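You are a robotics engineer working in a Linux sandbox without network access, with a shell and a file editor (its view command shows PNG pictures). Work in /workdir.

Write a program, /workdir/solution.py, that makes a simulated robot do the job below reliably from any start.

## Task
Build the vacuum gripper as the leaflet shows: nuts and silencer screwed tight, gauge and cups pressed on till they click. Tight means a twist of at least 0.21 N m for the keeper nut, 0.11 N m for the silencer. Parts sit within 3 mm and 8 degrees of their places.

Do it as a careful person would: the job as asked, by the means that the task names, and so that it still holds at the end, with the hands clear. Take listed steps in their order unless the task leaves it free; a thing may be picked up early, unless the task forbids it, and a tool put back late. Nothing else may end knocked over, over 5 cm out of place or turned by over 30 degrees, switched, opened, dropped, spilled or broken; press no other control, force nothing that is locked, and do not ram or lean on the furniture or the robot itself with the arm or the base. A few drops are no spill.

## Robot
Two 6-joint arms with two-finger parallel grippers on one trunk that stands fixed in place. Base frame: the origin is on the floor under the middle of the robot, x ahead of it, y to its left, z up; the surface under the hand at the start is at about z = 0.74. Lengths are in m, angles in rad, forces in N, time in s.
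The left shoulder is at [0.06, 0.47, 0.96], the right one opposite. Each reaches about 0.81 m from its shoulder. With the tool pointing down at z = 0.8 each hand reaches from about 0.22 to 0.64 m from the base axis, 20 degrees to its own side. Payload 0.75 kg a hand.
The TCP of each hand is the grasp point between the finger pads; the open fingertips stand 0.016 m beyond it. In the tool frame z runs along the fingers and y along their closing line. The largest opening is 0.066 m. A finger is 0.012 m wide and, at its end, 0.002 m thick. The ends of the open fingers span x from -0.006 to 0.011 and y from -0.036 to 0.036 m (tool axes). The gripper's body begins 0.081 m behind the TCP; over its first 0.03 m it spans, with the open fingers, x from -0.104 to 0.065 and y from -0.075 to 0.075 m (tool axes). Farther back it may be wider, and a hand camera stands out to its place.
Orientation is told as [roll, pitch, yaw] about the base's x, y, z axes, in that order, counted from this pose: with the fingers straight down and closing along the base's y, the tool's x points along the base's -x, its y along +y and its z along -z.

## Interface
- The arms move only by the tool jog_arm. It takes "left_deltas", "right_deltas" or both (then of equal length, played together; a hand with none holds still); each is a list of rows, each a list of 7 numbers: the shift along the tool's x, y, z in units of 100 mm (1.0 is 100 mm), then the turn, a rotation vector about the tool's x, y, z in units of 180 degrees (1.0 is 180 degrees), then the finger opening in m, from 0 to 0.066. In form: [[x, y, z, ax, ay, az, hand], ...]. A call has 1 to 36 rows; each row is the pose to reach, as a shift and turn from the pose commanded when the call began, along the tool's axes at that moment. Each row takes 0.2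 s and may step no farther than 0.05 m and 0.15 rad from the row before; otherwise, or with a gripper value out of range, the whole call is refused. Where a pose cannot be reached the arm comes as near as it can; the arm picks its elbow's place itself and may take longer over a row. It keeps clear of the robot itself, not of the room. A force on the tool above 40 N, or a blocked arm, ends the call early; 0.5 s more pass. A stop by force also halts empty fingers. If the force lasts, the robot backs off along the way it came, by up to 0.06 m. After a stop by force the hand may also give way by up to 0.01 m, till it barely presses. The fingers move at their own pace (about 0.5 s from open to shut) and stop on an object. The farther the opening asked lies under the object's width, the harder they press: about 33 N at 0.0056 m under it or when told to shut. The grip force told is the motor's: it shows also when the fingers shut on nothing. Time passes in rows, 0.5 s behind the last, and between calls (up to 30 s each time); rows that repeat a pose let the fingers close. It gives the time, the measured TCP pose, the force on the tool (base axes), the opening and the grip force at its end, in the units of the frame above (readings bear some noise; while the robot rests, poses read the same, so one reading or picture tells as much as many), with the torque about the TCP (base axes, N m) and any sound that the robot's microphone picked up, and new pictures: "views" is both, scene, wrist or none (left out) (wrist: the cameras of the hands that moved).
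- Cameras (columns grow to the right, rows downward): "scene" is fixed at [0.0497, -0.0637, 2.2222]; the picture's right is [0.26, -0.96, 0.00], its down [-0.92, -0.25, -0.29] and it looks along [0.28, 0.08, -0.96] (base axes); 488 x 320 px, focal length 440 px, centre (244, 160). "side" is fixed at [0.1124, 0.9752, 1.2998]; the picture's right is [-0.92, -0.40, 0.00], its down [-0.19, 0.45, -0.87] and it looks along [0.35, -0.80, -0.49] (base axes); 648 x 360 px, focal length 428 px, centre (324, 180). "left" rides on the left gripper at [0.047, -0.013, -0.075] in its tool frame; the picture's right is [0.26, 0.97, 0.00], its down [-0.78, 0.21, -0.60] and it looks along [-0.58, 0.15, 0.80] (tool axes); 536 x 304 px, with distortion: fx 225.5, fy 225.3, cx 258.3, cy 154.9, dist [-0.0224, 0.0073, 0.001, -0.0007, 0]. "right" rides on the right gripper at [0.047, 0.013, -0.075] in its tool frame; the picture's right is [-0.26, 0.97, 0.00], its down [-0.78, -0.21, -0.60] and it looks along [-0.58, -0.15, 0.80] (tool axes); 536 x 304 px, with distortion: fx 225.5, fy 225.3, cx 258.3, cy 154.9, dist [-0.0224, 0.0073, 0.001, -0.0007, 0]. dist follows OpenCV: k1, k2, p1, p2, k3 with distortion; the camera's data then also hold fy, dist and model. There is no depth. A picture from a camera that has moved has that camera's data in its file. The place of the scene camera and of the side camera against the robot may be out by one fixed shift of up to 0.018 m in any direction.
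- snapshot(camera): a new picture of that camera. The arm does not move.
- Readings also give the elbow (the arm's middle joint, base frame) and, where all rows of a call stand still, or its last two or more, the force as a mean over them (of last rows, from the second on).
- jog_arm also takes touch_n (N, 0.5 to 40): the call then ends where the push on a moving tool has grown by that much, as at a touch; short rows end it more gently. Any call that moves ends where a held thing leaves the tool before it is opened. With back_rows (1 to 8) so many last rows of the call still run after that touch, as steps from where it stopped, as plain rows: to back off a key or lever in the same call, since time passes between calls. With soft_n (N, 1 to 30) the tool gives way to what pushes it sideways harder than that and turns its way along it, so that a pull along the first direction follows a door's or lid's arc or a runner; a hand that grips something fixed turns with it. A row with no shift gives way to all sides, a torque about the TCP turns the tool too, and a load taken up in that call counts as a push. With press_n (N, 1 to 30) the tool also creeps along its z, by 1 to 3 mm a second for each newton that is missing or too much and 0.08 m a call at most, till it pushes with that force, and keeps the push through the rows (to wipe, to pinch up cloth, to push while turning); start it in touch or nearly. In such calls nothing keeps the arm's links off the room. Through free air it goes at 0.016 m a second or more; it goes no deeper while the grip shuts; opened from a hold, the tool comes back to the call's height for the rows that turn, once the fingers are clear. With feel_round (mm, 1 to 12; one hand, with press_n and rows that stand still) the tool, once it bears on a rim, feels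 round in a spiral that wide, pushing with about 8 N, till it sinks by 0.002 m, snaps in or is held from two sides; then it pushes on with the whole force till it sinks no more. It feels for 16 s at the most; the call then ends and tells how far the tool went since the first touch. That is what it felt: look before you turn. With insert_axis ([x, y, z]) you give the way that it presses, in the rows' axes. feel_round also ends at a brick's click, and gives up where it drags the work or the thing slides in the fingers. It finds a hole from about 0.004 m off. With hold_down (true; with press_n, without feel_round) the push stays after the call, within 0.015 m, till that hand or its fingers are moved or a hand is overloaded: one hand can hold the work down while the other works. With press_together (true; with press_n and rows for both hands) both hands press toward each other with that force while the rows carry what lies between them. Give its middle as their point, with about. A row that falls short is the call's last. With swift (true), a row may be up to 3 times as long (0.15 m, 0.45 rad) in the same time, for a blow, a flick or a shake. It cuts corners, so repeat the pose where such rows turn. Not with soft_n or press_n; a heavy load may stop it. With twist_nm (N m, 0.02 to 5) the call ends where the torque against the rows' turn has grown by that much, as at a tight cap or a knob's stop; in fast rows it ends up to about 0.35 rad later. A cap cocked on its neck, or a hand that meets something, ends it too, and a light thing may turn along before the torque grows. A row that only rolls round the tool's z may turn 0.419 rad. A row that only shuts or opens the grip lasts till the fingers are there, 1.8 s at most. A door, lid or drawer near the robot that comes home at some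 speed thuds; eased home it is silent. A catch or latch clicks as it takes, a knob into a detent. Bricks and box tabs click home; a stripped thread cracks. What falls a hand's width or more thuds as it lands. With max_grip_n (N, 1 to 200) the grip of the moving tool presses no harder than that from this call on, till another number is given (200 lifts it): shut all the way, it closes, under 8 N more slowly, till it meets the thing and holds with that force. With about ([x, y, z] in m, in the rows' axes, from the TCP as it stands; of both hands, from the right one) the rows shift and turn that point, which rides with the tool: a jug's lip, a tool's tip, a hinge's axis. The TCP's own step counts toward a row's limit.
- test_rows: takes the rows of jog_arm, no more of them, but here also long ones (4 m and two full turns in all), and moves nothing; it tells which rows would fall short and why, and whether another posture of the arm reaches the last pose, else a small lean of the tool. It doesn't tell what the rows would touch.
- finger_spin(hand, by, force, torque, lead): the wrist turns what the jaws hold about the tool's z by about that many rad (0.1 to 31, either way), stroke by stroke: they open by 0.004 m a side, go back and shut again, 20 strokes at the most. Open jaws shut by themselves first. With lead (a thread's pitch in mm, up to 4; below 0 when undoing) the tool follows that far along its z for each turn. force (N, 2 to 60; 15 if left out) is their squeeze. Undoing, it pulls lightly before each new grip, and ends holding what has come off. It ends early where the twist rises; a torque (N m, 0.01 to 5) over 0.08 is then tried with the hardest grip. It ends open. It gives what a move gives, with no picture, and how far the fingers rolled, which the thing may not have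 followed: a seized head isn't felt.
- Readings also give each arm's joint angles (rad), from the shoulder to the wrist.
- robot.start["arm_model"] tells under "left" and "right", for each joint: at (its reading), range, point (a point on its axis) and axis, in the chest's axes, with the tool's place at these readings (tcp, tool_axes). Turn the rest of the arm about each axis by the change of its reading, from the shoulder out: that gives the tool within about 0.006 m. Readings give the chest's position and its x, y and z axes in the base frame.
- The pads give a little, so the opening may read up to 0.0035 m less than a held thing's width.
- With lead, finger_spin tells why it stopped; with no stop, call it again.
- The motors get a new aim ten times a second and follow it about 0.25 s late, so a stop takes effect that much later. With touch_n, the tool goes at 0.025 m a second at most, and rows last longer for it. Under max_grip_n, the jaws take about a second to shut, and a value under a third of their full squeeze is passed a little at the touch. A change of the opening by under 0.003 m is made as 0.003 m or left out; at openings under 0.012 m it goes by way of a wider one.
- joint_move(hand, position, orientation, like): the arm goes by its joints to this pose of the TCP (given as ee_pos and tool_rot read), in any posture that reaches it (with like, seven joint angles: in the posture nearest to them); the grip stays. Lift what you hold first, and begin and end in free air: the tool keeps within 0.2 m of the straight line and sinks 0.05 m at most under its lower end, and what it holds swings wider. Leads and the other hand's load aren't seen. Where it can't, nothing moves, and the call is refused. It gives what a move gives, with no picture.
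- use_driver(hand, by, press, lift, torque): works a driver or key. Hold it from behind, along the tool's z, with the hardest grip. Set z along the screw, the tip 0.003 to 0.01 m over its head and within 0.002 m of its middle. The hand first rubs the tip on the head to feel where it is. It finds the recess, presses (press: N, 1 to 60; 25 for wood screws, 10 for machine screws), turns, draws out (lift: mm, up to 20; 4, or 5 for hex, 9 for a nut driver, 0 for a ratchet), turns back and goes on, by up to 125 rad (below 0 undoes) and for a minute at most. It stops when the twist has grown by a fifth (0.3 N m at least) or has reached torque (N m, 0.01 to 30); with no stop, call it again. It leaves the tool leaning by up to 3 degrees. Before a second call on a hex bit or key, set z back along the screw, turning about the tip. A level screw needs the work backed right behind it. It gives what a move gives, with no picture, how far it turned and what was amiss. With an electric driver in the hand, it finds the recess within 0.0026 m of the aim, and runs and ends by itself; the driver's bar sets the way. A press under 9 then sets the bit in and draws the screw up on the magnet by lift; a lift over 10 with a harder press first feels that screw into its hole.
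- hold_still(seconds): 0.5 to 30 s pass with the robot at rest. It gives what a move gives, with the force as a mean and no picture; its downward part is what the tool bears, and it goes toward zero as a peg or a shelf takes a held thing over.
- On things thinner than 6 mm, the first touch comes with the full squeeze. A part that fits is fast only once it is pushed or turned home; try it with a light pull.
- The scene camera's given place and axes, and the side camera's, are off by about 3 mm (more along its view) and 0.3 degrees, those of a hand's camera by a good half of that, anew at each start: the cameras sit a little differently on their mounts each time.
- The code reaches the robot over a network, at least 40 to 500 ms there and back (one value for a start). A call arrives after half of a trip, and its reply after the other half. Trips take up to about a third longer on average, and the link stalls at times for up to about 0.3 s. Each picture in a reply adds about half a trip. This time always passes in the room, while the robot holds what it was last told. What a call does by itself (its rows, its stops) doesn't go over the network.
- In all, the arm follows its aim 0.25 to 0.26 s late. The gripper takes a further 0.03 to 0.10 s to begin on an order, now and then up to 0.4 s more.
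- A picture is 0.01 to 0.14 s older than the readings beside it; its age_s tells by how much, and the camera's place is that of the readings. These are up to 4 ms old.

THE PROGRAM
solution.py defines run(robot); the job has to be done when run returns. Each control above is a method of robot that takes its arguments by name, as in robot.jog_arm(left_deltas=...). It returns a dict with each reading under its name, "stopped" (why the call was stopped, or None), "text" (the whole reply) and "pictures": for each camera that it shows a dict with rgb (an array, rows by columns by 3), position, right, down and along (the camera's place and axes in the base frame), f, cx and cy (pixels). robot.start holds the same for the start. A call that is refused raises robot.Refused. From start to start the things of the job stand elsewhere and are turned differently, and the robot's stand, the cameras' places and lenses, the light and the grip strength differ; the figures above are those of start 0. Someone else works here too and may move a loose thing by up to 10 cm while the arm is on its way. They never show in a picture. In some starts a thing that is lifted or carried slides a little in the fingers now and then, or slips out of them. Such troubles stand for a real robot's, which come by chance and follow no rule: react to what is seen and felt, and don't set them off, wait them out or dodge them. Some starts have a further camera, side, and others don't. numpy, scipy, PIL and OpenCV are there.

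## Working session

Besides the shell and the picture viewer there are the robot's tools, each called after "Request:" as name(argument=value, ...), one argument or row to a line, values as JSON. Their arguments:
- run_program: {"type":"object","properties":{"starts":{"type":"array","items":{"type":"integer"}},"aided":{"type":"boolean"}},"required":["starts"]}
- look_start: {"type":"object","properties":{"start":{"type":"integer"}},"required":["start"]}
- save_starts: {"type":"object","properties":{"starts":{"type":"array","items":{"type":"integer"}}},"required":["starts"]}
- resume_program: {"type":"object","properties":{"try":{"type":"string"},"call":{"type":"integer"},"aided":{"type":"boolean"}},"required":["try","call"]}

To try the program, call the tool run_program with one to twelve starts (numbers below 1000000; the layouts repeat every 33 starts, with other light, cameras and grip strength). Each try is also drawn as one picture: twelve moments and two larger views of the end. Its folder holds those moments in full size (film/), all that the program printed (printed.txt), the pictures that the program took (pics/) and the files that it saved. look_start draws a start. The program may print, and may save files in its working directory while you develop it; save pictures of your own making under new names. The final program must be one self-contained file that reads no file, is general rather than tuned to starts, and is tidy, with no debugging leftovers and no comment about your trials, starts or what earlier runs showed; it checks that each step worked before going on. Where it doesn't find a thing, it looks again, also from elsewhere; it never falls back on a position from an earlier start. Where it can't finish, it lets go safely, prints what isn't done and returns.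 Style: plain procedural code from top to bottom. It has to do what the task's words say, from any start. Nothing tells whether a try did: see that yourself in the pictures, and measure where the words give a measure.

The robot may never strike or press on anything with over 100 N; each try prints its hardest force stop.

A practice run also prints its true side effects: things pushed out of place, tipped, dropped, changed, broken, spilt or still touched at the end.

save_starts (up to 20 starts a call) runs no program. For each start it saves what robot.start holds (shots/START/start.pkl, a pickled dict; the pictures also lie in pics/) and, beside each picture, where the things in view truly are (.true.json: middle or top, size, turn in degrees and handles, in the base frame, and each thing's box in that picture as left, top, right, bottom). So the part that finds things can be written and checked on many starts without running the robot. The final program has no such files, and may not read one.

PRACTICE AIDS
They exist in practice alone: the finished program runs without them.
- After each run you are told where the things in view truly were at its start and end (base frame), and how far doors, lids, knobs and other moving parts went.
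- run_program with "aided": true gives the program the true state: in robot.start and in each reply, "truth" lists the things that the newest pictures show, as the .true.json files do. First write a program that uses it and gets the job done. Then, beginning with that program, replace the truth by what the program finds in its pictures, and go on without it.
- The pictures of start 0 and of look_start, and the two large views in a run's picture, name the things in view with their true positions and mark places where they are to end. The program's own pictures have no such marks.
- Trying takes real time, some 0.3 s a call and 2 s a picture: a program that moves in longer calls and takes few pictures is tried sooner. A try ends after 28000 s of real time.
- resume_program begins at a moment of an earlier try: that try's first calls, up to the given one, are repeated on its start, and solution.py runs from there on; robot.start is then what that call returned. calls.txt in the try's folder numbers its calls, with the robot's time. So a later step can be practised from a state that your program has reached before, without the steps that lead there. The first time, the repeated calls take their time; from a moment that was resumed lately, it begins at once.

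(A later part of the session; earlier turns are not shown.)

```bash
cd /workdir && cat src/a_base.py src/b_shapes.py src/c_edges.py
```

```text
import math

import cv2
import numpy as np
from scipy.spatial.transform import Rotation

UP = np.array([0.0, 0.0, 1.0])
DOWN = np.diag([-1.0, 1.0, -1.0])
JOINTS = [0, 1, 3, 4, 5, 6]
TABLE = 0.74
OPEN = 0.066
STIFFNESS = np.array([100, 265, 235, 72, 72, 30])

world = {}


class Trouble(Exception):
    """A step went otherwise than planned."""


# ---------------------------------------------------------------- geometry

def unit(v):
    return v / (np.linalg.norm(v, axis=-1, keepdims=True) + 1e-12)


def turn(vector):
    return cv2.Rodrigues(np.asarray(vector, float))[0]


def turn_vector(R):
    return Rotation.from_matrix(R).as_rotvec()


def about_y(a):
    c, s = math.cos(a), math.sin(a)
    return np.array([[c, 0, s], [0, 1, 0], [-s, 0, c]])


def about_z(a):
    c, s = math.cos(a), math.sin(a)
    return np.array([[c, -s, 0], [s, c, 0], [0, 0, 1]])


def pose(p, R=np.eye(3)):
    T = np.eye(4)
    T[:3, :3], T[:3, 3] = R, p
    return T


def inverse(T):
    return pose(-T[:3, :3].T @ T[:3, 3], T[:3, :3].T)


def apply(T, points):
    return np.asarray(points) @ T[:3, :3].T + T[:3, 3]


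def shifted(T, d):
    return pose(T[:3, 3] + d, T[:3, :3])


def nudged(T, d, centre):
    """T shifted by d[:3] and turned by d[3:] about centre."""
    R = turn(d[3:])
    return pose(R @ (T[:3, 3] - centre) + centre + d[:3], R @ T[:3, :3])


def apart(A, B):
    return np.linalg.norm(A[:3, 3] - B[:3, 3]), np.linalg.norm(turn_vector(A[:3, :3].T @ B[:3, :3]))


def wrap(a):
    return (a + math.pi) % (2 * math.pi) - math.pi


def yaw_of(T):
    return math.atan2(T[1, 0], T[0, 0])


def upright(T):
    return T[2, 2] > 0.95


def hand_axes(heading, lean):
    """Fingers closing level and leaning by lean from straight down toward heading."""
    return about_z(heading) @ about_y(-lean) @ DOWN


# -------------------------------------------------------------- kinematics

def make_arm(name, start):
    model = start["arm_model"][name]
    points = np.array(model["point"]) + np.round(start["chest position"], 3)
    at = np.array(model["at"])[JOINTS]
    sign = float(np.sign(model["axis"][0][2]))
    upper = (about_z(sign * at[0]) @ about_y(at[1])).T @ (points[3] - points[1])
    arm = {
        "name": name, "sign": sign, "side": float(np.sign(points[1][1])), "shoulder": points[1], "upper": upper * [1, 0, 1],
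        "fore": np.linalg.norm(points[5] - points[3]),
        "tool": np.linalg.norm(np.array(model["tcp"]) - model["point"][5]),
        "range": np.array(model["range"])[JOINTS],
        "q": at, "way": np.zeros(6), "grip": OPEN, "opening": OPEN, "held": None, "hold": 0.0,
        "offsets": np.zeros(6), "slot": slice(4, 16) if name == "left" else slice(16, 28),
    }
    arm["command"] = at - lag(at, arm["way"])
    picture = start["pictures"][name]
    arm["mount"] = arm["given mount"] = inverse(read_pose(arm, start)) @ camera_pose(picture)
    return arm


def read_pose(arm, reply):
    R = Rotation.from_euler("xyz", reply[arm["name"] + "_tool_rot"]).as_matrix() @ DOWN
    return pose(reply[arm["name"] + "_ee_pos"], R)


def camera_pose(picture):
    axes = np.array([picture["right"], picture["down"], picture["along"]], float).T
    return pose(picture["position"], Rotation.from_matrix(axes).as_matrix())


def chain(arm, q):
    """The tool's pose and each joint's axis and a point on it."""
    s = arm["sign"]
    R0 = about_z(s * q[0])
    elbow = arm["shoulder"] + R0 @ about_y(q[1]) @ arm["upper"]
    R2 = R0 @ about_y(q[1] + q[2])
    wrist = elbow + arm["fore"] * R2[:, 2]
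    R4 = R2 @ about_z(s * q[3]) @ about_y(q[4])
    R = R4 @ about_z(s * q[5])
    axes = np.array([s * UP, R0[:, 1], R0[:, 1], s * R2[:, 2], R4[:, 1], s * R[:, 2]])
    points = np.array([arm["shoulder"], arm["shoulder"], elbow, wrist, wrist, wrist])
    return pose(wrist + arm["tool"] * R[:, 2], R), axes, points


def forward(arm, q):
    return chain(arm, q)[0]


def jacobian(arm, q, point=None):
    T, axes, points = chain(arm, q)
    return np.vstack([np.cross(axes, (T[:3, 3] if point is None else point) - points).T, axes.T])


def solve(arm, T):
    """The joint angles (elbow up, wrist bent down) that give the tool's pose T, or None."""
    s = arm["sign"]
    x, y, z = T[:3, 3] - arm["tool"] * T[:3, 2] - arm["shoulder"]
    a, b = math.hypot(arm["upper"][0], arm["upper"][2]), arm["fore"]
    crank = math.atan2(arm["upper"][0], arm["upper"][2])
    c = (x * x + y * y + z * z - a * a - b * b) / (2 * a * b)
    if abs(c) > 1:
        return None
    bend = math.acos(c)
    waist = math.atan2(y, x)
    shoulder = math.atan2(math.hypot(x, y), z) - math.atan2(b * math.sin(bend), a + b * c) - crank
    W = (about_z(waist) @ about_y(shoulder + bend + crank)).T @ T[:3, :3]
    return np.array([s * waist, shoulder, bend + crank, s * math.atan2(W[1, 2], W[0, 2]),
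                     math.acos(min(1.0, max(-1.0, W[2, 2]))), s * math.atan2(W[2, 1], -W[2, 0])])


def hand_pose(arm):
    """Where the tool truly is: the joints' readings with their offsets."""
    return forward(arm, arm["q"] + arm["offsets"])


def friction(q):
    return np.array([0.0026, 0.005 + 0.58 * sag(q)[1], 0.0075, 0.0025, 0.0045, 0.0035])


def sag(q):
    tip = math.sin(q[1] + q[2]) * math.cos(q[4]) + math.cos(q[1] + q[2]) * math.sin(q[4]) * math.cos(q[3])
    return np.array([0, 0.02 * math.sin(q[1]) + 0.008 * math.cos(q[1]) + 0.01 * math.sin(q[1] + q[2]) + 0.002 * tip,
                     0.008 * math.sin(q[1] + q[2]), -0.007 * math.sin(q[1] + q[2]) * math.sin(q[4]) * math.sin(q[3]),
                     0.007 * (math.cos(q[1] + q[2]) * math.sin(q[4]) + math.sin(q[1] + q[2]) * math.cos(q[4]) * math.cos(q[3])), 0])


def lag(q, way):
    """How far each joint rests from its command after last moving the way given."""
    return sag(q) - 0.9 * way * friction(q)
# ------------------------------------------------- shapes of the parts, in mm

def turned_shape(profile, marks=(), contrast=0):
    """A round body from its (height, radius) profile. Its outline shows as edges, and so do the circles marks,
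    given as (height, radius, contrast); contrast is 1 where it is brighter outside, -1 where darker, 0 for either."""
    corners = np.array(profile, float).reshape(-1, 2) / 1000
    marks = {(z / 1000, r / 1000): sign for z, r, sign in marks}
    shape = {"square": False, "slices": np.zeros((0, 3)), "lines": [], "rings": [], "walls": []}
    if len(corners):
        z, r = corners.T
        heights = np.unique(np.concatenate([z, np.arange(z[0], z[-1], 0.001)]))
        radii = np.maximum(np.interp(heights - 1e-7, z, r), np.interp(heights + 1e-7, z, r))
        shape["slices"] = np.column_stack([heights, radii, radii])
        sides = np.diff(np.vstack([(z[0], 0), corners, (z[-1], 0)]), axis=0)
        normals = unit(sides * [1, -1])
        for corner, below, above in zip(map(tuple, corners), normals, normals[1:]):
            if corner in marks or below[0] * above[1] > below[1] * above[0]:
                shape["rings"].append((*corner, marks.get(corner, contrast), below, above, corner in marks))
                marks.pop(corner, None)
        shape["walls"] = [(*a, *b, contrast) for a, b in zip(corners, corners[1:]) if b[0] - a[0] > 0.0035]
    shape["rings"] += [(*corner, sign, (0, 1), (0, 1), True) for corner, sign in marks.items()]
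    return shape


def box_shape(half_x, half_y, low, high, contrast=None):
    """A box whose top outline shows as edges, unless contrast is None."""
    x, y, z = half_x / 1000, half_y / 1000, high / 1000
    heights = np.linspace(low, high, 6) / 1000
    lines = [((s * x, -y, z), (s * x, y, z), (s, 0, 0), contrast) for s in (-1, 1)]
    lines += [((-x, s * y, z), (x, s * y, z), (0, s, 0), contrast) for s in (-1, 1)]
    return {"square": True, "slices": np.array([(h, x, y) for h in heights]), "rings": [], "walls": [],
            "lines": [] if contrast is None else lines}


def at_mm(x, y, z=0.0):
    return pose(np.array([x, y, z]) / 1000)


BLADE = np.array([(8, 0, 18), (-3, 0, 18), (8, 3, 18), (-3, 3, 18), (23, 2, -40), (24, 20, -40),
                  (-18, 0, -40), (-25, 0, -75), (24, 2, -66), (24, 30, -60), (-25, 30, -75)]) / 1000
KNUCKLE = np.array([(x, y, z) for y in (4, 42) for x, z in ((25, -47), (31, -52), (34, -60), (31, -70), (0, -75), (10, -50))]) / 1000

PLATE_TOP = 0.787
PORT = turned_shape([], [(0, 7.9, 1)])
STUD = turned_shape([(0, 4), (20, 4), (21, 3)], [(0, 4, -1), (21, 3, 0)], -1)
RING = turned_shape([(0, 12.5), (5.5, 12.5)], [(5.5, 12.5, -1), (5.5, 9.6, 1)])
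NIPPLE = turned_shape([(9.5, 4.9), (12.5, 4.9)], [(12.5, 4.9, -1)], -1)
PORTS = [(x, y) for x in (40, -40) for y in (70, -70)]
STUDS = [(40, 0), (-40, 0)]
PLATE = ([(box_shape(61.8, 144.9, -30, 0, 0), np.eye(4)), (RING, at_mm(0, -118)), (NIPPLE, at_mm(0, 118))]
         + [(STUD, at_mm(x, y)) for x, y in STUDS] + [(PORT, at_mm(x, y)) for x, y in PORTS])
BAR = ([(box_shape(18, 90, 0, 10, 0), np.eye(4)), (turned_shape([], [(10, 4.65, 0)]), np.eye(4))]
       + [(turned_shape([], [(10, 12.3, 0)]), at_mm(0, y)) for y in (70, -70)])

# Each material's colours against the table's, as logarithms (red over green, blue over green, brightness), and their spreads.
MATERIALS = {
    "table": [(0, 0, -0.15, 0.03, 0.03, 0.35)],
    "grey": [(0.15, -0.11, -0.15, 0.05, 0.05, 0.35)],
    "white": [(0.23, -0.22, 0.45, 0.05, 0.05, 0.22)],
    "black": [(0.2, -0.15, -1.05, 0.08, 0.08, 0.22), (0.02, 0, -1.3, 0.08, 0.06, 0.2), (0.11, -0.075, -0.7, 0.05, 0.04, 0.17)],
    "blue": [(-0.38, 0.3, -0.8, 0.12, 0.09, 0.3)],
    "bronze": [(0.5, -0.62, -0.28, 0.08, 0.14, 0.2), (0.36, -0.45, -0.65, 0.09, 0.14, 0.25)],
    "orange": [(0.82, -0.82, -0.15, 0.1, 0.14, 0.3), (0.64, -0.5, 0.08, 0.08, 0.08, 0.15)],
    "green": [(-0.45, -0.58, -0.2, 0.17, 0.17, 0.4)],
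    "red": [(0.75, -0.14, -0.75, 0.22, 0.1, 0.4)],
}
SHADE = {name: number for number, name in enumerate([*MATERIALS, "any"])}


def box_corners(half_x, half_y, low, high):
    return np.array([(x, y, z) for x in (-half_x, half_x) for y in (-half_y, half_y) for z in (low, high)]) / 1000


def flat_kind(name, model, corners, points, material):
    """A thing known by the colour of its level top at these points."""
    paint = np.array([(*np.array(point) / 1000, 0, 0, 1, SHADE[material]) for point in points])
    return {"name": name, "model": model, "corners": corners, "paint": paint, "round": False, "even": False,
            "rests": [pose(np.zeros(3), about_z(a)) for a in np.radians(np.arange(0, 180, 7.5))]}


def round_kind(name, profile, marks, bands):
    """A turned part. bands give its colours as (height, radius, height, radius, material); it rests on any wide face of its hull."""
    ring = [about_z(a) for a in np.radians(np.arange(0, 360, 30))]
    paint = []
    for z0, r0, z1, r1, material in bands:
        n = max(1, round(math.hypot(z1 - z0, r1 - r0) / 6))
        for z, r in np.linspace((z0, r0), (z1, r1), 2 * n + 1)[1::2]:
            paint += [(*R @ (r, 0, z) / 1000, *R @ (z1 - z0, 0, r0 - r1) * r / n, SHADE[material]) for R in ring]
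    corners = np.array([R @ (r, 0, z) / 1000 for z, r in profile for R in ring])
    height = profile[-1][0]
    even = profile == [(round(height - z, 1), r) for z, r in profile[::-1]]
    hull = cv2.convexHull(np.float32([(side * r, z) for z, r in profile for side in (1, -1)]))[:, 0]
    rests = [np.eye(4)]
    for dr, dz in np.roll(hull, -1, 0) - hull:
        if math.hypot(dr, dz) > 12 and (dz > 0 or (dz == 0 and dr < 0 and not even)):
            tilt = about_y(math.atan2(dz, dr))
            rest = pose(-tilt[:, 2] * [height / 2000, 0, 0] - UP * (corners @ tilt[2]).min(), tilt)
            rests += [pose(np.zeros(3), about_z(a)) @ rest for a in np.radians(np.arange(0, (180 if even else 360) if dz else 1, 20))]
    return {"name": name, "model": [(turned_shape(profile, marks), np.eye(4))], "corners": corners, "paint": np.array(paint),
            "round": True, "even": even, "rests": rests}


def part_kind(kind, count, steps, hold, width, seat, entry, joint):
    """steps: (half length, radius, top) of the upright blocks that enclose it; hold: the height at which it is gripped;
    seat: the height of its foot over the plate when it is home; entry: how far above that it first meets its mate."""
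    return dict(kind, count=count, steps=np.array(steps) / 1000, height=steps[-1][2] / 1000, hold=hold / 1000, width=width / 1000,
                seat=seat, entry=entry / 1000, joint=joint)


MANIFOLD = flat_kind("manifold", PLATE, np.vstack([box_corners(79, 165, 0, 10), box_corners(62, 145, 47, 47)]),
                     [(x, y, 20) for x in (-70, -25, 25, 70) for y in (-155, -100, -35, 35, 100, 155)], "any")
RAIL = flat_kind("rail", [], box_corners(20, 100, 0, 22), [(x, y, 22) for x in (-13, 13) for y in range(-95, 96, 19)], "grey")
KINDS = {kind["name"]: kind for kind in (
    part_kind(flat_kind("bar", BAR, box_corners(18, 90, 0, 10),
                        [(x, y, 10) for x in (-14, 14) for y in (-86, -50, -30, -10, 10, 30, 50, 86)], "orange"),
              2, [(75, 21, 10)], 10, 36, 4, 36, "loose"),
    part_kind(round_kind("cup", [(0, 10.4), (10, 10.4), (18.4, 23), (22.6, 23), (26, 17), (35, 24), (36, 24)], [(36, 24, 0)],
                         [(18.4, 23, 22.6, 23, "red"), (26, 17, 35, 24, "red"), (36, 24, 36, 6, "red")]),
              4, [(0, 24, 36)], 28, 47, 40, 10, "snap"),
    part_kind(round_kind("cartridge", [(0, 7.9), (1.2, 9), (30.8, 9), (32, 7.9)], [(32, 7.9, 0)],
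                         [(0, 0, 0, 8, "green"), (1, 9, 31, 9, "green"), (32, 8, 32, 0, "green")]),
              1, [(0, 9, 32)], 31, 18, -12, 17.5, "tight"),
    part_kind(round_kind("nut", [(0, 8.5), (7.4, 8.5), (7.4, 14.5), (21, 14.5)], [(21, 14.5, 0), (21, 4.2, 1)],
                         [(7.4, 9, 7.4, 14.5, "black"), (7.4, 14.5, 21, 14.5, "black"), (21, 14.5, 21, 0, "black")]),
              2, [(0, 15, 21)], 17, 29, 13.5, 7.5, "thread"),
    part_kind(round_kind("gauge", [(0, 11), (12.7, 11), (12.7, 19), (25.6, 19), (27.5, 17.2)], [(27.5, 17.2, -1)],
                         [(12.7, 12, 12.7, 19, "blue"), (12.7, 19, 25.6, 19, "blue"), (27.5, 16, 27.5, 3, "white")]),
              1, [(0, 19, 27.5)], 21, 37.5, 3, 10, "snap"),
    part_kind(round_kind("silencer", [(0, 16.8), (19.5, 16.8), (19.5, 16.5), (35.4, 16.5), (37.5, 14.4)], [],
                         [(0, 12, 0, 16.8, "grey"), (0, 16.8, 35.4, 16.5, "grey"), (37.5, 15, 37.5, 0, "white")]),
              1, [(0, 17, 37.5)], 28, 33, 0.5, 21, "thread"),
    part_kind(round_kind("filter", [(0, 6), (1, 7), (29, 7), (30, 6)], [(30, 6, 0)],
                         [(0, 0, 0, 6, "bronze"), (1, 7, 29, 7, "bronze"), (30, 6, 30, 0, "bronze")]),
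              4, [(0, 7, 30)], 29, 14, -14, 14, "tight"),
    part_kind(round_kind("stem", [(0, 15), (3, 15), (3, 11), (38.5, 11), (40, 9.5), (40, 5), (49, 5), (50, 3.8)],
                         [(3, 15, 0), (38.5, 11, 0), (50, 3.8, 0)],
                         [(0, 8, 0, 15, "grey"), (3, 15, 3, 11, "grey"), (3, 11, 38.5, 11, "grey"), (40, 11, 40, 0, "grey")]),
              4, [(0, 15, 3), (0, 11, 40), (0, 6, 50)], 30, 22, 0, 17, "loose"))}
STEPS = [("cartridge", [(0, -118)]), ("filter", PORTS), ("stem", PORTS), ("bar", STUDS), ("nut", STUDS),
         ("gauge", [(0, 118)]), ("silencer", [(0, -118)]), ("cup", PORTS)]
# ------------------------------------------------- fitting outlines to pictures

def make_view(name, picture):
    """A camera's picture freed of distortion, with its pinhole matrix."""
    K = np.array([[picture["f"], 0, picture["cx"]], [0, picture.get("fy", picture["f"]), picture["cy"]], [0, 0, 1]])
    rgb = np.ascontiguousarray(picture["rgb"])
    if picture.get("dist") is not None:
        u, v = cv2.initUndistortRectifyMap(K, np.array(picture["dist"], float), None, K, rgb.shape[1::-1], cv2.CV_32F)
        rgb = cv2.remap(rgb, u, v, cv2.INTER_CUBIC, borderMode=cv2.BORDER_REPLICATE)
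    free = np.zeros(rgb.shape[:2], np.uint8)
    free[4:-4, 4:-4] = 1
    return {"name": name, "rgb": rgb.astype(np.float32), "K": K, "free": free, "T": camera_pose(picture)}


def pixels(view, points):
    """Where points given in the camera's frame lie in its picture."""
    K = view["K"]
    return points[..., :2] / np.maximum(points[..., 2:], 0.004) * [K[0, 0], K[1, 1]] + K[:2, 2]


def sample(image, uv):
    uv = np.asarray(uv, np.float32)
    flat = uv.reshape(-1, uv.shape[-2], 2)
    values = cv2.remap(image, flat, None, cv2.INTER_LINEAR, borderMode=cv2.BORDER_REPLICATE)
    return values.reshape(uv.shape[:-1] + image.shape[2:])


def in_sight(view, points):
    h, w = view["free"].shape
    u, v = np.moveaxis(np.rint(pixels(view, points)), -1, 0)
    return (view["free"][v.clip(0, h - 1).astype(int), u.clip(0, w - 1).astype(int)] > 0) & (points[..., 2] > 0.03)


def mask_hull(view, points, margin):
    hull = cv2.convexHull(np.rint(pixels(view, points)).astype(np.int32))
    cv2.fillConvexPoly(view["free"], hull, 0)
    cv2.polylines(view["free"], [hull], True, 0, 2 * margin)


def behind(points, bodies):
    """Which of the points the bodies, (shape, pose) in the camera's frame, hide."""
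    hidden = np.zeros(len(points), bool)
    for shape, T in bodies:
        if len(shape["slices"]) == 0:
            continue
        eye = inverse(T)[:3, 3]
        local = apply(inverse(T), points)
        z, half_x, half_y = shape["slices"].T
        rise = (eye[2] - local[:, 2])[:, None]
        s = (z - local[:, 2:]) / np.where(abs(rise) < 1e-6, 1e-6, rise)
        x = abs(local[:, :1] + s * (eye[0] - local[:, :1]))
        y = abs(local[:, 1:2] + s * (eye[1] - local[:, 1:2]))
        inside = (x < half_x - 0.0004) & (y < half_y - 0.0004) if shape["square"] else np.hypot(x, y) < half_x - 0.0004
        hidden |= (inside & (s > 0) & (s < 1) & (abs(z - local[:, 2:]) > 0.0004)).any(1)
    return hidden


def shape_edges(shape, eye, step):
    """Rows of (point, direction, way out, contrast) along a shape's edges as seen from eye, in its own frame."""
    parts = [np.zeros((0, 10))]
    lines = list(shape["lines"])
    for z, r, contrast, below, above, marked in shape["rings"]:
        a = np.linspace(0, 2 * math.pi, max(12, int(2 * math.pi * r / step)), endpoint=False)
        c, s, o = np.cos(a), np.sin(a), np.zeros(len(a))
        seen = [n[0] * (eye[0] * c + eye[1] * s - r) + n[1] * (eye[2] - z) > 0 for n in (below, above)]
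        shown = seen[0] | seen[1] if marked else seen[0] != seen[1]
        parts.append(np.column_stack([r * c, r * s, z + o, -s, c, o, c, s, o, contrast + o])[shown])
    for z0, r0, z1, r1, contrast in shape["walls"]:
        reach = (r0 + (r1 - r0) / (z1 - z0) * (eye[2] - z0)) / (math.hypot(eye[0], eye[1]) + 1e-9)
        for side in (-1, 1) if abs(reach) < 0.9 else ():
            out = about_z(math.atan2(eye[1], eye[0]) + side * math.acos(reach))[:, 0]
            lines.append((r0 * out + z0 * UP, r1 * out + z1 * UP, out, contrast))
    for a, b, out, contrast in lines:
        a, b = np.asarray(a, float), np.asarray(b, float)
        n = min(40, max(1, int(np.linalg.norm(b - a) / step)))
        points = a + np.outer((np.arange(n) + 0.5) / n, b - a)
        parts.append(np.column_stack([points, np.tile([*unit(b - a), *out, contrast], (n, 1))]))
    return np.vstack(parts)


def visible_edges(view, model, T, others=()):
    """The model's edge points in sight, with the edges' normals in the picture and their contrasts."""
    bodies = [(shape, T @ local) for shape, local in model]
    rows = []
    for shape, B in bodies:
        edges = shape_edges(shape, inverse(B)[:3, 3], 2.5 * max(B[2, 3], 0.07) / view["K"][0, 0])
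        R = B[:3, :3]
        rows.append(np.column_stack([apply(B, edges[:, :3]), edges[:, 3:6] @ R.T, edges[:, 6:9] @ R.T, edges[:, 9]]))
    rows = np.vstack(rows)
    rows = rows[in_sight(view, rows[:, :3])]
    rows = rows[~behind(rows[:, :3], bodies + list(others))]
    points = rows[:, :3]
    uv = pixels(view, points)
    normals = unit((pixels(view, points + 1e-4 * rows[:, 3:6]) - uv)[:, ::-1] * [1, -1])
    normals *= np.where(((pixels(view, points + 1e-4 * rows[:, 6:9]) - uv) * normals).sum(1) < 0, -1, 1)[:, None]
    return points, normals, rows[:, 9]


def edge_strength(slope, level, contrast):
    """From 0 to 1: how clearly a colour slope is an edge (contrast 1: brighter outside, -1: darker, 0: either)."""
    size = np.where(contrast == 0, np.sqrt((slope ** 2).mean(-1)), np.maximum(0, contrast * slope.mean(-1)))
    size = (size / (1.0 + 0.018 * level)) ** 2
    return size / (1 + size)


def edge_maps(view):
    """Edge strengths for 12 directions of the normal, first for either contrast and then for brighter outside."""
    if "maps" not in view:
        smooth = cv2.GaussianBlur(view["rgb"], (0, 0), 0.9)
        dx, dy = cv2.Sobel(smooth, -1, 1, 0, scale=0.125), cv2.Sobel(smooth, -1, 0, 1, scale=0.125)
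        floor = (1.5 + 0.027 * smooth.mean(2)) ** 2 + (dx * dx + dy * dy).mean(2)
        xx, xy, yy = (dx * dx).mean(2) / floor, (dx * dy).mean(2) / floor, (dy * dy).mean(2) / floor
        either, signed = [], []
        for k in range(12):
            c, s = math.cos(k * math.pi / 6), math.sin(k * math.pi / 6)
            either.append((c * c * xx + 2 * c * s * xy + s * s * yy) ** 2 * view["free"] if k < 6 else either[k - 6])
            signed.append(either[k] * (c * dx.mean(2) + s * dy.mean(2) > 0))
        view["maps"] = {0: np.array(either + signed, np.float32)}
    return view["maps"]


def blurred_maps(view, blur):
    maps = edge_maps(view)
    if blur not in maps:
        kernel = np.ones((blur + 1 | 1, blur + 1 | 1), np.uint8)
        maps[blur] = np.array([cv2.GaussianBlur(cv2.dilate(m, kernel), (0, 0), blur / 2) for m in maps[0]])
    return maps[blur]


def pixel_jacobian(view, points, centre, spread):
    """How each point moves in the picture with each column of spread, a shift and a turn about centre."""
    motion = spread[None, :3] + np.cross(spread[3:].T[None], (points - centre)[:, None]).transpose(0, 2, 1)
    scale = np.array([view["K"][0, 0], view["K"][1, 1]])[None, :, None] / points[:, 2, None, None]
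    return scale * (motion[:, :2] - (points[:, :2] / points[:, 2:])[:, :, None] * motion[:, 2:])


def rough_fits(view, model, T, spread, others, count):
    """Up to count likely offsets of the model from T, in units of spread's columns, by drawing ever closer lots."""
    points, normals, contrast = visible_edges(view, model, T, others)
    if len(points) < 8:
        return []
    rng = np.random.default_rng(1)
    pick = rng.permutation(len(points))[:160]
    points, normals, contrast = points[pick], normals[pick], contrast[pick]
    way = np.rint(np.arctan2(normals[:, 1], normals[:, 0]) * 6 / math.pi + 6 * (contrast < 0)).astype(int) % 12
    layer = way + 12 * (contrast != 0)
    J = pixel_jacobian(view, points, T[:3, 3], spread)
    across = np.einsum("ni,nik->nk", normals, J)
    stiffness = across.T @ across / len(points)
    h, w = view["free"].shape
    lots = rng.normal(size=(2500, spread.shape[1])) * 1.3
    for blur in (4, 2, 0):
        twists = lots @ spread.T
        turned = np.einsum("mij,nj->mni", Rotation.from_rotvec(twists[:, 3:]).as_matrix(), points - T[:3, 3])
        uv = np.rint(pixels(view, turned + T[:3, 3] + twists[:, None, :3]))
        seen = blurred_maps(view, blur)[layer, uv[..., 1].clip(0, h - 1).astype(int), uv[..., 0].clip(0, w - 1).astype(int)]
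        order = np.argsort(0.004 * (lots ** 2).sum(1) - seen.mean(1))
        best = []
        for lot in lots[order[:400]]:
            if len(best) < (12 if blur else count) and all((lot - b) @ stiffness @ (lot - b) > 3 + blur for b in best):
                best.append(lot)
        root = np.linalg.cholesky(np.linalg.inv(stiffness * len(lot) / (0.8 * blur + 0.1) ** 2 + 2 * np.eye(len(lot))))
        lots = np.repeat(best, 150, 0) + rng.normal(size=(150 * len(best), len(lot))) @ root.T
    return best


def nearest_edges(view, uv, normals, contrast, reach):
    """For each point the distance along its normal to the likeliest edge, and that edge's strength."""
    steps = np.arange(-reach - 2, reach + 2.01, 0.5)
    line = uv[:, None] + steps[None, :, None] * normals[:, None]
    along = (normals[:, ::-1] * [1, -1])[:, None]
    profile = sum(sample(view["rgb"], line + k * along) for k in (-1.0, 0.0, 1.0)) / 3
    slope = (2 * (profile[:, 3:-1] - profile[:, 1:-3]) + profile[:, 4:] - profile[:, :-4]) / 4
    steps = steps[2:-2]
    size = np.where(contrast[:, None] == 0, np.sqrt((slope ** 2).mean(2)), contrast[:, None] * slope.mean(2))
    strength = edge_strength(slope, profile[:, 2:-2].mean(2), contrast[:, None])
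    peak = np.zeros(size.shape, bool)
    peak[:, 1:-1] = (size[:, 1:-1] >= size[:, :-2]) & (size[:, 1:-1] > size[:, 2:])
    k = np.argmax(peak * strength * np.exp(-0.5 * (steps / (0.7 * reach)) ** 2), 1).clip(1, len(steps) - 2)
    i = np.arange(len(uv))
    a, b, c = size[i, k - 1], size[i, k], size[i, k + 1]
    return steps[k] + 0.25 * ((a - c) / np.minimum(a - 2 * b + c, -1e-6)).clip(-1, 1), strength[i, k] * peak[i, k]


def fine_fit(view, model, T, spread, others, lot):
    """The model's pose that best joins the picture's edges with the expectation T, with measures of the fit."""
    for reach, slack in ((4, 2.0), (3, 1.2), (2, 0.7), (2, 0.5), (2, 0.5)):
        B = nudged(T, spread @ lot, T[:3, 3])
        points, normals, contrast = visible_edges(view, model, B, others)
        if len(points) < 8:
            return None
        offset, strength = nearest_edges(view, pixels(view, points), normals, contrast, reach)
        full = np.einsum("ni,nik->nk", normals, pixel_jacobian(view, points, B[:3, 3], np.eye(6)))
        J, step = full @ spread, np.zeros(len(lot))
        for _ in range(3):
            miss = offset - J @ step
            weight = strength ** 2 / (1 + (miss / (1.5 * slack)) ** 2) ** 2 / (2 * slack) ** 2
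            H = (J.T * weight) @ J + np.eye(len(lot))
            step = np.linalg.solve(H, J.T @ (weight * offset) - lot)
        lot = lot + step
    met = strength * np.exp(-0.5 * (miss / 0.7) ** 2)
    return {"T": nudged(T, spread @ lot, T[:3, 3]), "match": met.mean(), "count": met.sum(), "surprise": lot @ lot,
            "information": (full.T * weight) @ full, "covariance": spread @ np.linalg.solve(H, spread.T)}


def fit(view, model, T, spread, others=(), tries=3):
    """The best fit of the model near its expected pose T in the camera's frame, or None."""
    lots = [np.zeros(spread.shape[1])] + (rough_fits(view, model, T, spread, others, tries) if tries else [])
    fits = [f for f in (fine_fit(view, model, T, spread, others, lot) for lot in lots) if f]
    return max(fits, key=lambda f: f["count"] * f["match"] ** 0.5 - 0.3 * f["surprise"], default=None)
```

```bash
cd /workdir && cat src/ca_colour.py src/d_motion.py
```

```text
# ---------------------------------------------------- telling things by colour

def shades(view):
    """For each material, how likely each pixel shows it; grey takes in white, and any is all but the table."""
    if "shades" not in view:
        colours = view["rgb"][view["free"] > 0][::5]
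        blue = colours[(colours[:, 2] > 1.3 * colours[:, 0] + 3) & (colours[:, 2] > colours[:, 1]) & (colours[:, 1] > colours[:, 0])]
        tables = world.setdefault("table colours", {})
        if len(blue) > 0.15 * len(colours) or view["name"] not in tables:
            tables[view["name"]] = np.median(blue if len(blue) else colours, 0)
        logs = np.log((cv2.GaussianBlur(view["rgb"], (0, 0), 0.5).clip(0) + 8) / (tables[view["name"]] + 8))
        features = logs[..., [0, 2, 1]] - logs[..., 1:2] * np.float32([1, 1, 0])
        maps = np.array([sum(np.exp(-0.5 * (((features - tint[:3]) / tint[3:]) ** 2).sum(2)) / tint[3:].prod() for tint in np.float32(tints))
                         for tints in MATERIALS.values()])
        maps /= maps.sum(0) + 1
        maps[SHADE["grey"]] += maps[SHADE["white"]]
        view["shades"] = np.concatenate([maps, 1 - maps[:1]]) * view["free"]
    return view["shades"]


def cover(view, points, materials=SHADE):
    """Takes these materials out of account where the picture shows a known body with these corners."""
    points = apply(inverse(view["T"]), points)
    if points[:, 2].max() > 0.02:
        mask, hull = np.zeros(view["free"].shape, np.uint8), cv2.convexHull(np.rint(pixels(view, points)).astype(np.int32))
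        cv2.fillConvexPoly(mask, hull, 1)
        cv2.polylines(mask, [hull], True, 1, 3)
        for material in materials:
            shades(view)[SHADE[material]][mask > 0] = 0


def shade_at(view, material, uv):
    h, w = view["free"].shape
    return shades(view)[material, np.rint(uv[..., 1]).clip(0, h - 1).astype(int), np.rint(uv[..., 0]).clip(0, w - 1).astype(int)]


def colour_fit(view, kind, T, reach=0.0):
    """The best place within reach of T for a thing by the colours on it and around it, as (score, pose)."""
    B, paint = inverse(view["T"]) @ T, kind["paint"]
    points = apply(B, paint[:, :3])
    weight = np.maximum(0, -(paint[:, 3:6] @ B[:3, :3].T * unit(points)).sum(1))
    points, materials, weight = points[weight > 0], paint[weight > 0, 6].astype(int), weight[weight > 0]
    hull = cv2.convexHull(pixels(view, apply(B, kind["corners"])).astype(np.float32))[:, 0]
    sides = np.roll(hull, -1, 0) - hull
    around = hull + sides / 2 + 1.7 * unit(sides[:, ::-1] * [1, -1])
    around = np.vstack([around - sides / 3, around, around + sides / 3])
    lengths = np.tile(np.linalg.norm(sides, axis=1), 3)
    steps = np.linspace(-reach, reach, 9 if reach else 1)
    shifts = np.array([(x, y, 0) for x in steps for y in steps])
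    centre = points.mean(0) if len(points) else B[:3, 3]
    moves = (pixels(view, centre + shifts @ view["T"][:3, :3]) - pixels(view, centre))[:, None]
    inside = shade_at(view, materials, pixels(view, points) + moves) @ weight / (weight.sum() + 1e-9)
    outside = shade_at(view, int(paint[-1, 6]), around + moves) @ lengths / (lengths.sum() + 1e-9)
    score = inside - 0.6 * outside
    best = np.argmax(score - 2 * np.linalg.norm(shifts, axis=1))
    return score[best], shifted(T, shifts[best])


def floor_under(points):
    """The height of the table or the plate under each point."""
    if "plate" not in world:
        return np.full(points.shape[:-1], TABLE)
    local = abs(apply(inverse(world["plate"]), points))
    return np.where((local[..., 0] < 0.062) & (local[..., 1] < 0.145), world["plate"][2, 3], TABLE)


def inset(points):
    """How far each point lies inside the table's outline."""
    corners = world["table"]
    inward = unit((np.roll(corners, -1, 0) - corners)[:, ::-1] * [-1, 1])
    return (points[..., :2] @ inward.T - (corners * inward).sum(1)).min(-1)


def level_grid(centre, radius):
    steps = np.arange(-radius, radius, 0.003)
    x, y = np.meshgrid(centre[0] + steps, centre[1] + steps)
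    return np.stack([x, y, np.full(x.shape, TABLE)], -1)


def from_above(view, material, points):
    return shade_at(view, material, pixels(view, apply(inverse(view["T"]), points)))


def seek(view, kind, centre, radius, count):
    """Likely poses of a thing around centre, best first, as (score, pose): at up to count places, the best few for each."""
    grid = level_grid(centre, radius)
    grid[..., 2] = floor_under(grid)
    size, height = np.linalg.norm(kind["corners"][:, :2], axis=1).max(), kind["corners"][:, 2].max()
    materials = set(kind["paint"][:, 6].astype(int))
    seen = np.max([from_above(view, material, grid + 0.7 * height * UP) for material in materials], 0) * (inset(grid) > 0.008)
    blur = (0.6 if kind["round"] else 0.4) * size / 0.003
    blob = cv2.GaussianBlur(seen, (0, 0), blur) - 0.7 * cv2.GaussianBlur(seen, (0, 0), 2.5 * blur)
    peaks = (blob == cv2.dilate(blob, np.ones((5, 5)))) & (blob > 0.04)
    poses = []
    for point in grid[peaks][np.argsort(-blob[peaks])[:count]]:
        fits = sorted((colour_fit(view, kind, shifted(rest, point), 0.006 + 0.2 * size) for rest in kind["rests"]), key=lambda f: -f[0])
        standing = [f for f in fits[3:] if abs(f[1][2, 2]) > 0.99 and kind["round"]]
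        poses += [colour_fit(view, kind, T, 0.002 + 0.03 * size) for _, T in fits[:3] + standing]
    return sorted(poses, key=lambda f: -f[0] - 0.2 * upright(f[1]))
# ------------------------------------------------------------------- moving

def note_reply(reply):
    for arm in world["arms"]:
        arm["q"] = np.array(reply[arm["name"] + "_joint angles"])[JOINTS]
        arm["opening"] = reply[arm["name"] + "_opening"]
    world["reply"] = reply
    world["heard"] += str(reply.get("heard", ""))
    return reply


def take_picture(camera):
    reply = world["robot"].snapshot(camera=camera)
    world["heard"] += str(reply.get("heard", ""))
    return make_view(camera, reply["pictures"][camera])


def send(arm, commands, **options):
    """Commands the joints through these angles, one row each or more where a step is too long."""
    poses, last = [], arm["command"]
    for command in commands:
        shift, angle = apart(forward(arm, last), forward(arm, command))
        n = int(max(shift / 0.046, angle / 0.148)) + 1
        poses += [last + (command - last) * (k + 1) / n for k in range(n)]
        last = command
    for first in range(0, len(poses), 36):
        origin = inverse(forward(arm, arm["command"]))
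        steps = [origin @ forward(arm, q) for q in poses[first:first + 36]]
        rows = [[*map(float, 10 * D[:3, 3]), *map(float, turn_vector(D[:3, :3]) / math.pi), arm["grip"]] for D in steps]
        reply = note_reply(world["robot"].jog_arm(**{arm["name"] + "_deltas": rows}, **options))
        arm["command"] = poses[first:first + 36][-1]
        if reply["stopped"]:
            say("STOP", reply["stopped"])  # dev
            anchor(arm)
        if arm["held"] and (arm["opening"] < arm["hold"] - 0.004 or "left the tool" in (reply["stopped"] or "")):
            raise Trouble("the %s slipped" % arm["held"]["kind"]["name"])
        if reply["stopped"]:
            break
    return reply


def anchor(arm):
    """Sets the command held for the arm by its readings; the hand must be free."""
    arm["command"] = arm["q"] - lag(arm["q"], arm["way"])


def send_freely(arm, commands):
    """Sends commands on which the hand is to meet nothing."""
    reply = send(arm, commands)
    anchor(arm)
    if reply["stopped"]:
        raise Trouble("the %s arm met something" % arm["name"])
    return reply


def follow(arm, path, free=True, wait=0, push=0.0, **options):
    """After wait rows, takes the true joint angles along the path, leading each joint by its friction and bearing down by push (N)."""
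    commands, mark = [arm["command"]] * wait, arm["q"]
    for q in np.array(path) - arm["offsets"]:
        moving = abs(q - mark) > 0.0012
        arm["way"] = np.where(moving, np.sign(q - mark), arm["way"])
        mark = np.where(moving, q, mark)
        commands.append(mark - lag(q, arm["way"]) - push * jacobian(arm, q)[2] / STIFFNESS)
    return send_freely(arm, commands) if free else send(arm, commands, **options)


def paced(arm, corners, speed):
    """Rows along a line of joint angles at speed (m/s), easing in and out."""
    fine = np.vstack([np.linspace(a, b, 12)[1:] for a, b in zip(corners, corners[1:])])
    fine = np.vstack([corners[0], fine])
    poses = [forward(arm, q) for q in fine]
    steps = [max(d / (0.2 * speed), a / min(0.12, 0.8 * speed)) for d, a in map(apart, poses, poses[1:])]
    along = np.concatenate([[0], np.cumsum(steps) + 1e-9 * np.arange(1, len(fine))])
    n = math.ceil(along[-1] + 1)
    pace = np.minimum(np.minimum(np.arange(n) + 1, n - np.arange(n) - 0.4) / 2, 1)
    marks = np.cumsum(pace) / pace.sum() * along[-1]
    return np.column_stack([np.interp(marks, along, column) for column in fine.T])


def move(arm, corners, speed=0.18):
    return follow(arm, paced(arm, [arm["q"] + arm["offsets"], *corners], speed))


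def slide(arm, shift, tip, speed=0.03, rest=0, free=True):
    """Shifts the point tip of the tool with no commanded turn, allowing for the play that friction gives each joint."""
    q, command, way = arm["q"] + arm["offsets"], arm["command"], arm["way"]
    origin, aim, play = apply(forward(arm, q), tip), forward(arm, command), 0.9 * friction(q)
    n = int(np.linalg.norm(shift) / (0.2 * speed)) + 1
    sent, commands = np.zeros(3), []
    for k in range(n):
        goal, best = origin + np.asarray(shift) * (k + 1) / n, None
        for _ in range(25):
            trial = solve(arm, shifted(aim, sent))
            if trial is None:
                break
            change = trial - command + sag(trial) - sag(command)
            taken = np.clip(way + change / play, -1, 1)
            moved = q + change - (taken - way) * play
            miss = goal - apply(forward(arm, moved), tip)
            if best is None or np.linalg.norm(miss) < best[0]:
                best = np.linalg.norm(miss), sent, trial, taken, moved
            if best[0] < 0.00005:
                break
            sent = sent + 0.7 * miss
        if best:
            _, sent, command, way, q = best
        commands.append(command)
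    arm["way"] = way
    return (send_freely if free else send)(arm, commands + commands[-1:] * rest)


def bear(arm, T, force, rows=1):
    """Commands the tool to the pose T with a downward push of force (N) on top."""
    q = solve(arm, T)
    if q is None:
        return world["reply"]
    arm["way"] = np.clip((q - arm["offsets"] - arm["q"]) / 0.001, -1, 1)
    return send(arm, [q - arm["offsets"] - lag(q, arm["way"]) - force * jacobian(arm, q, apply(T, GRIP))[2] / STIFFNESS] * rows)


def set_grip(arm, opening, rows=1):
    arm["grip"] = float(np.clip(opening, 0, OPEN))
    return send(arm, [arm["command"]] * rows)
```

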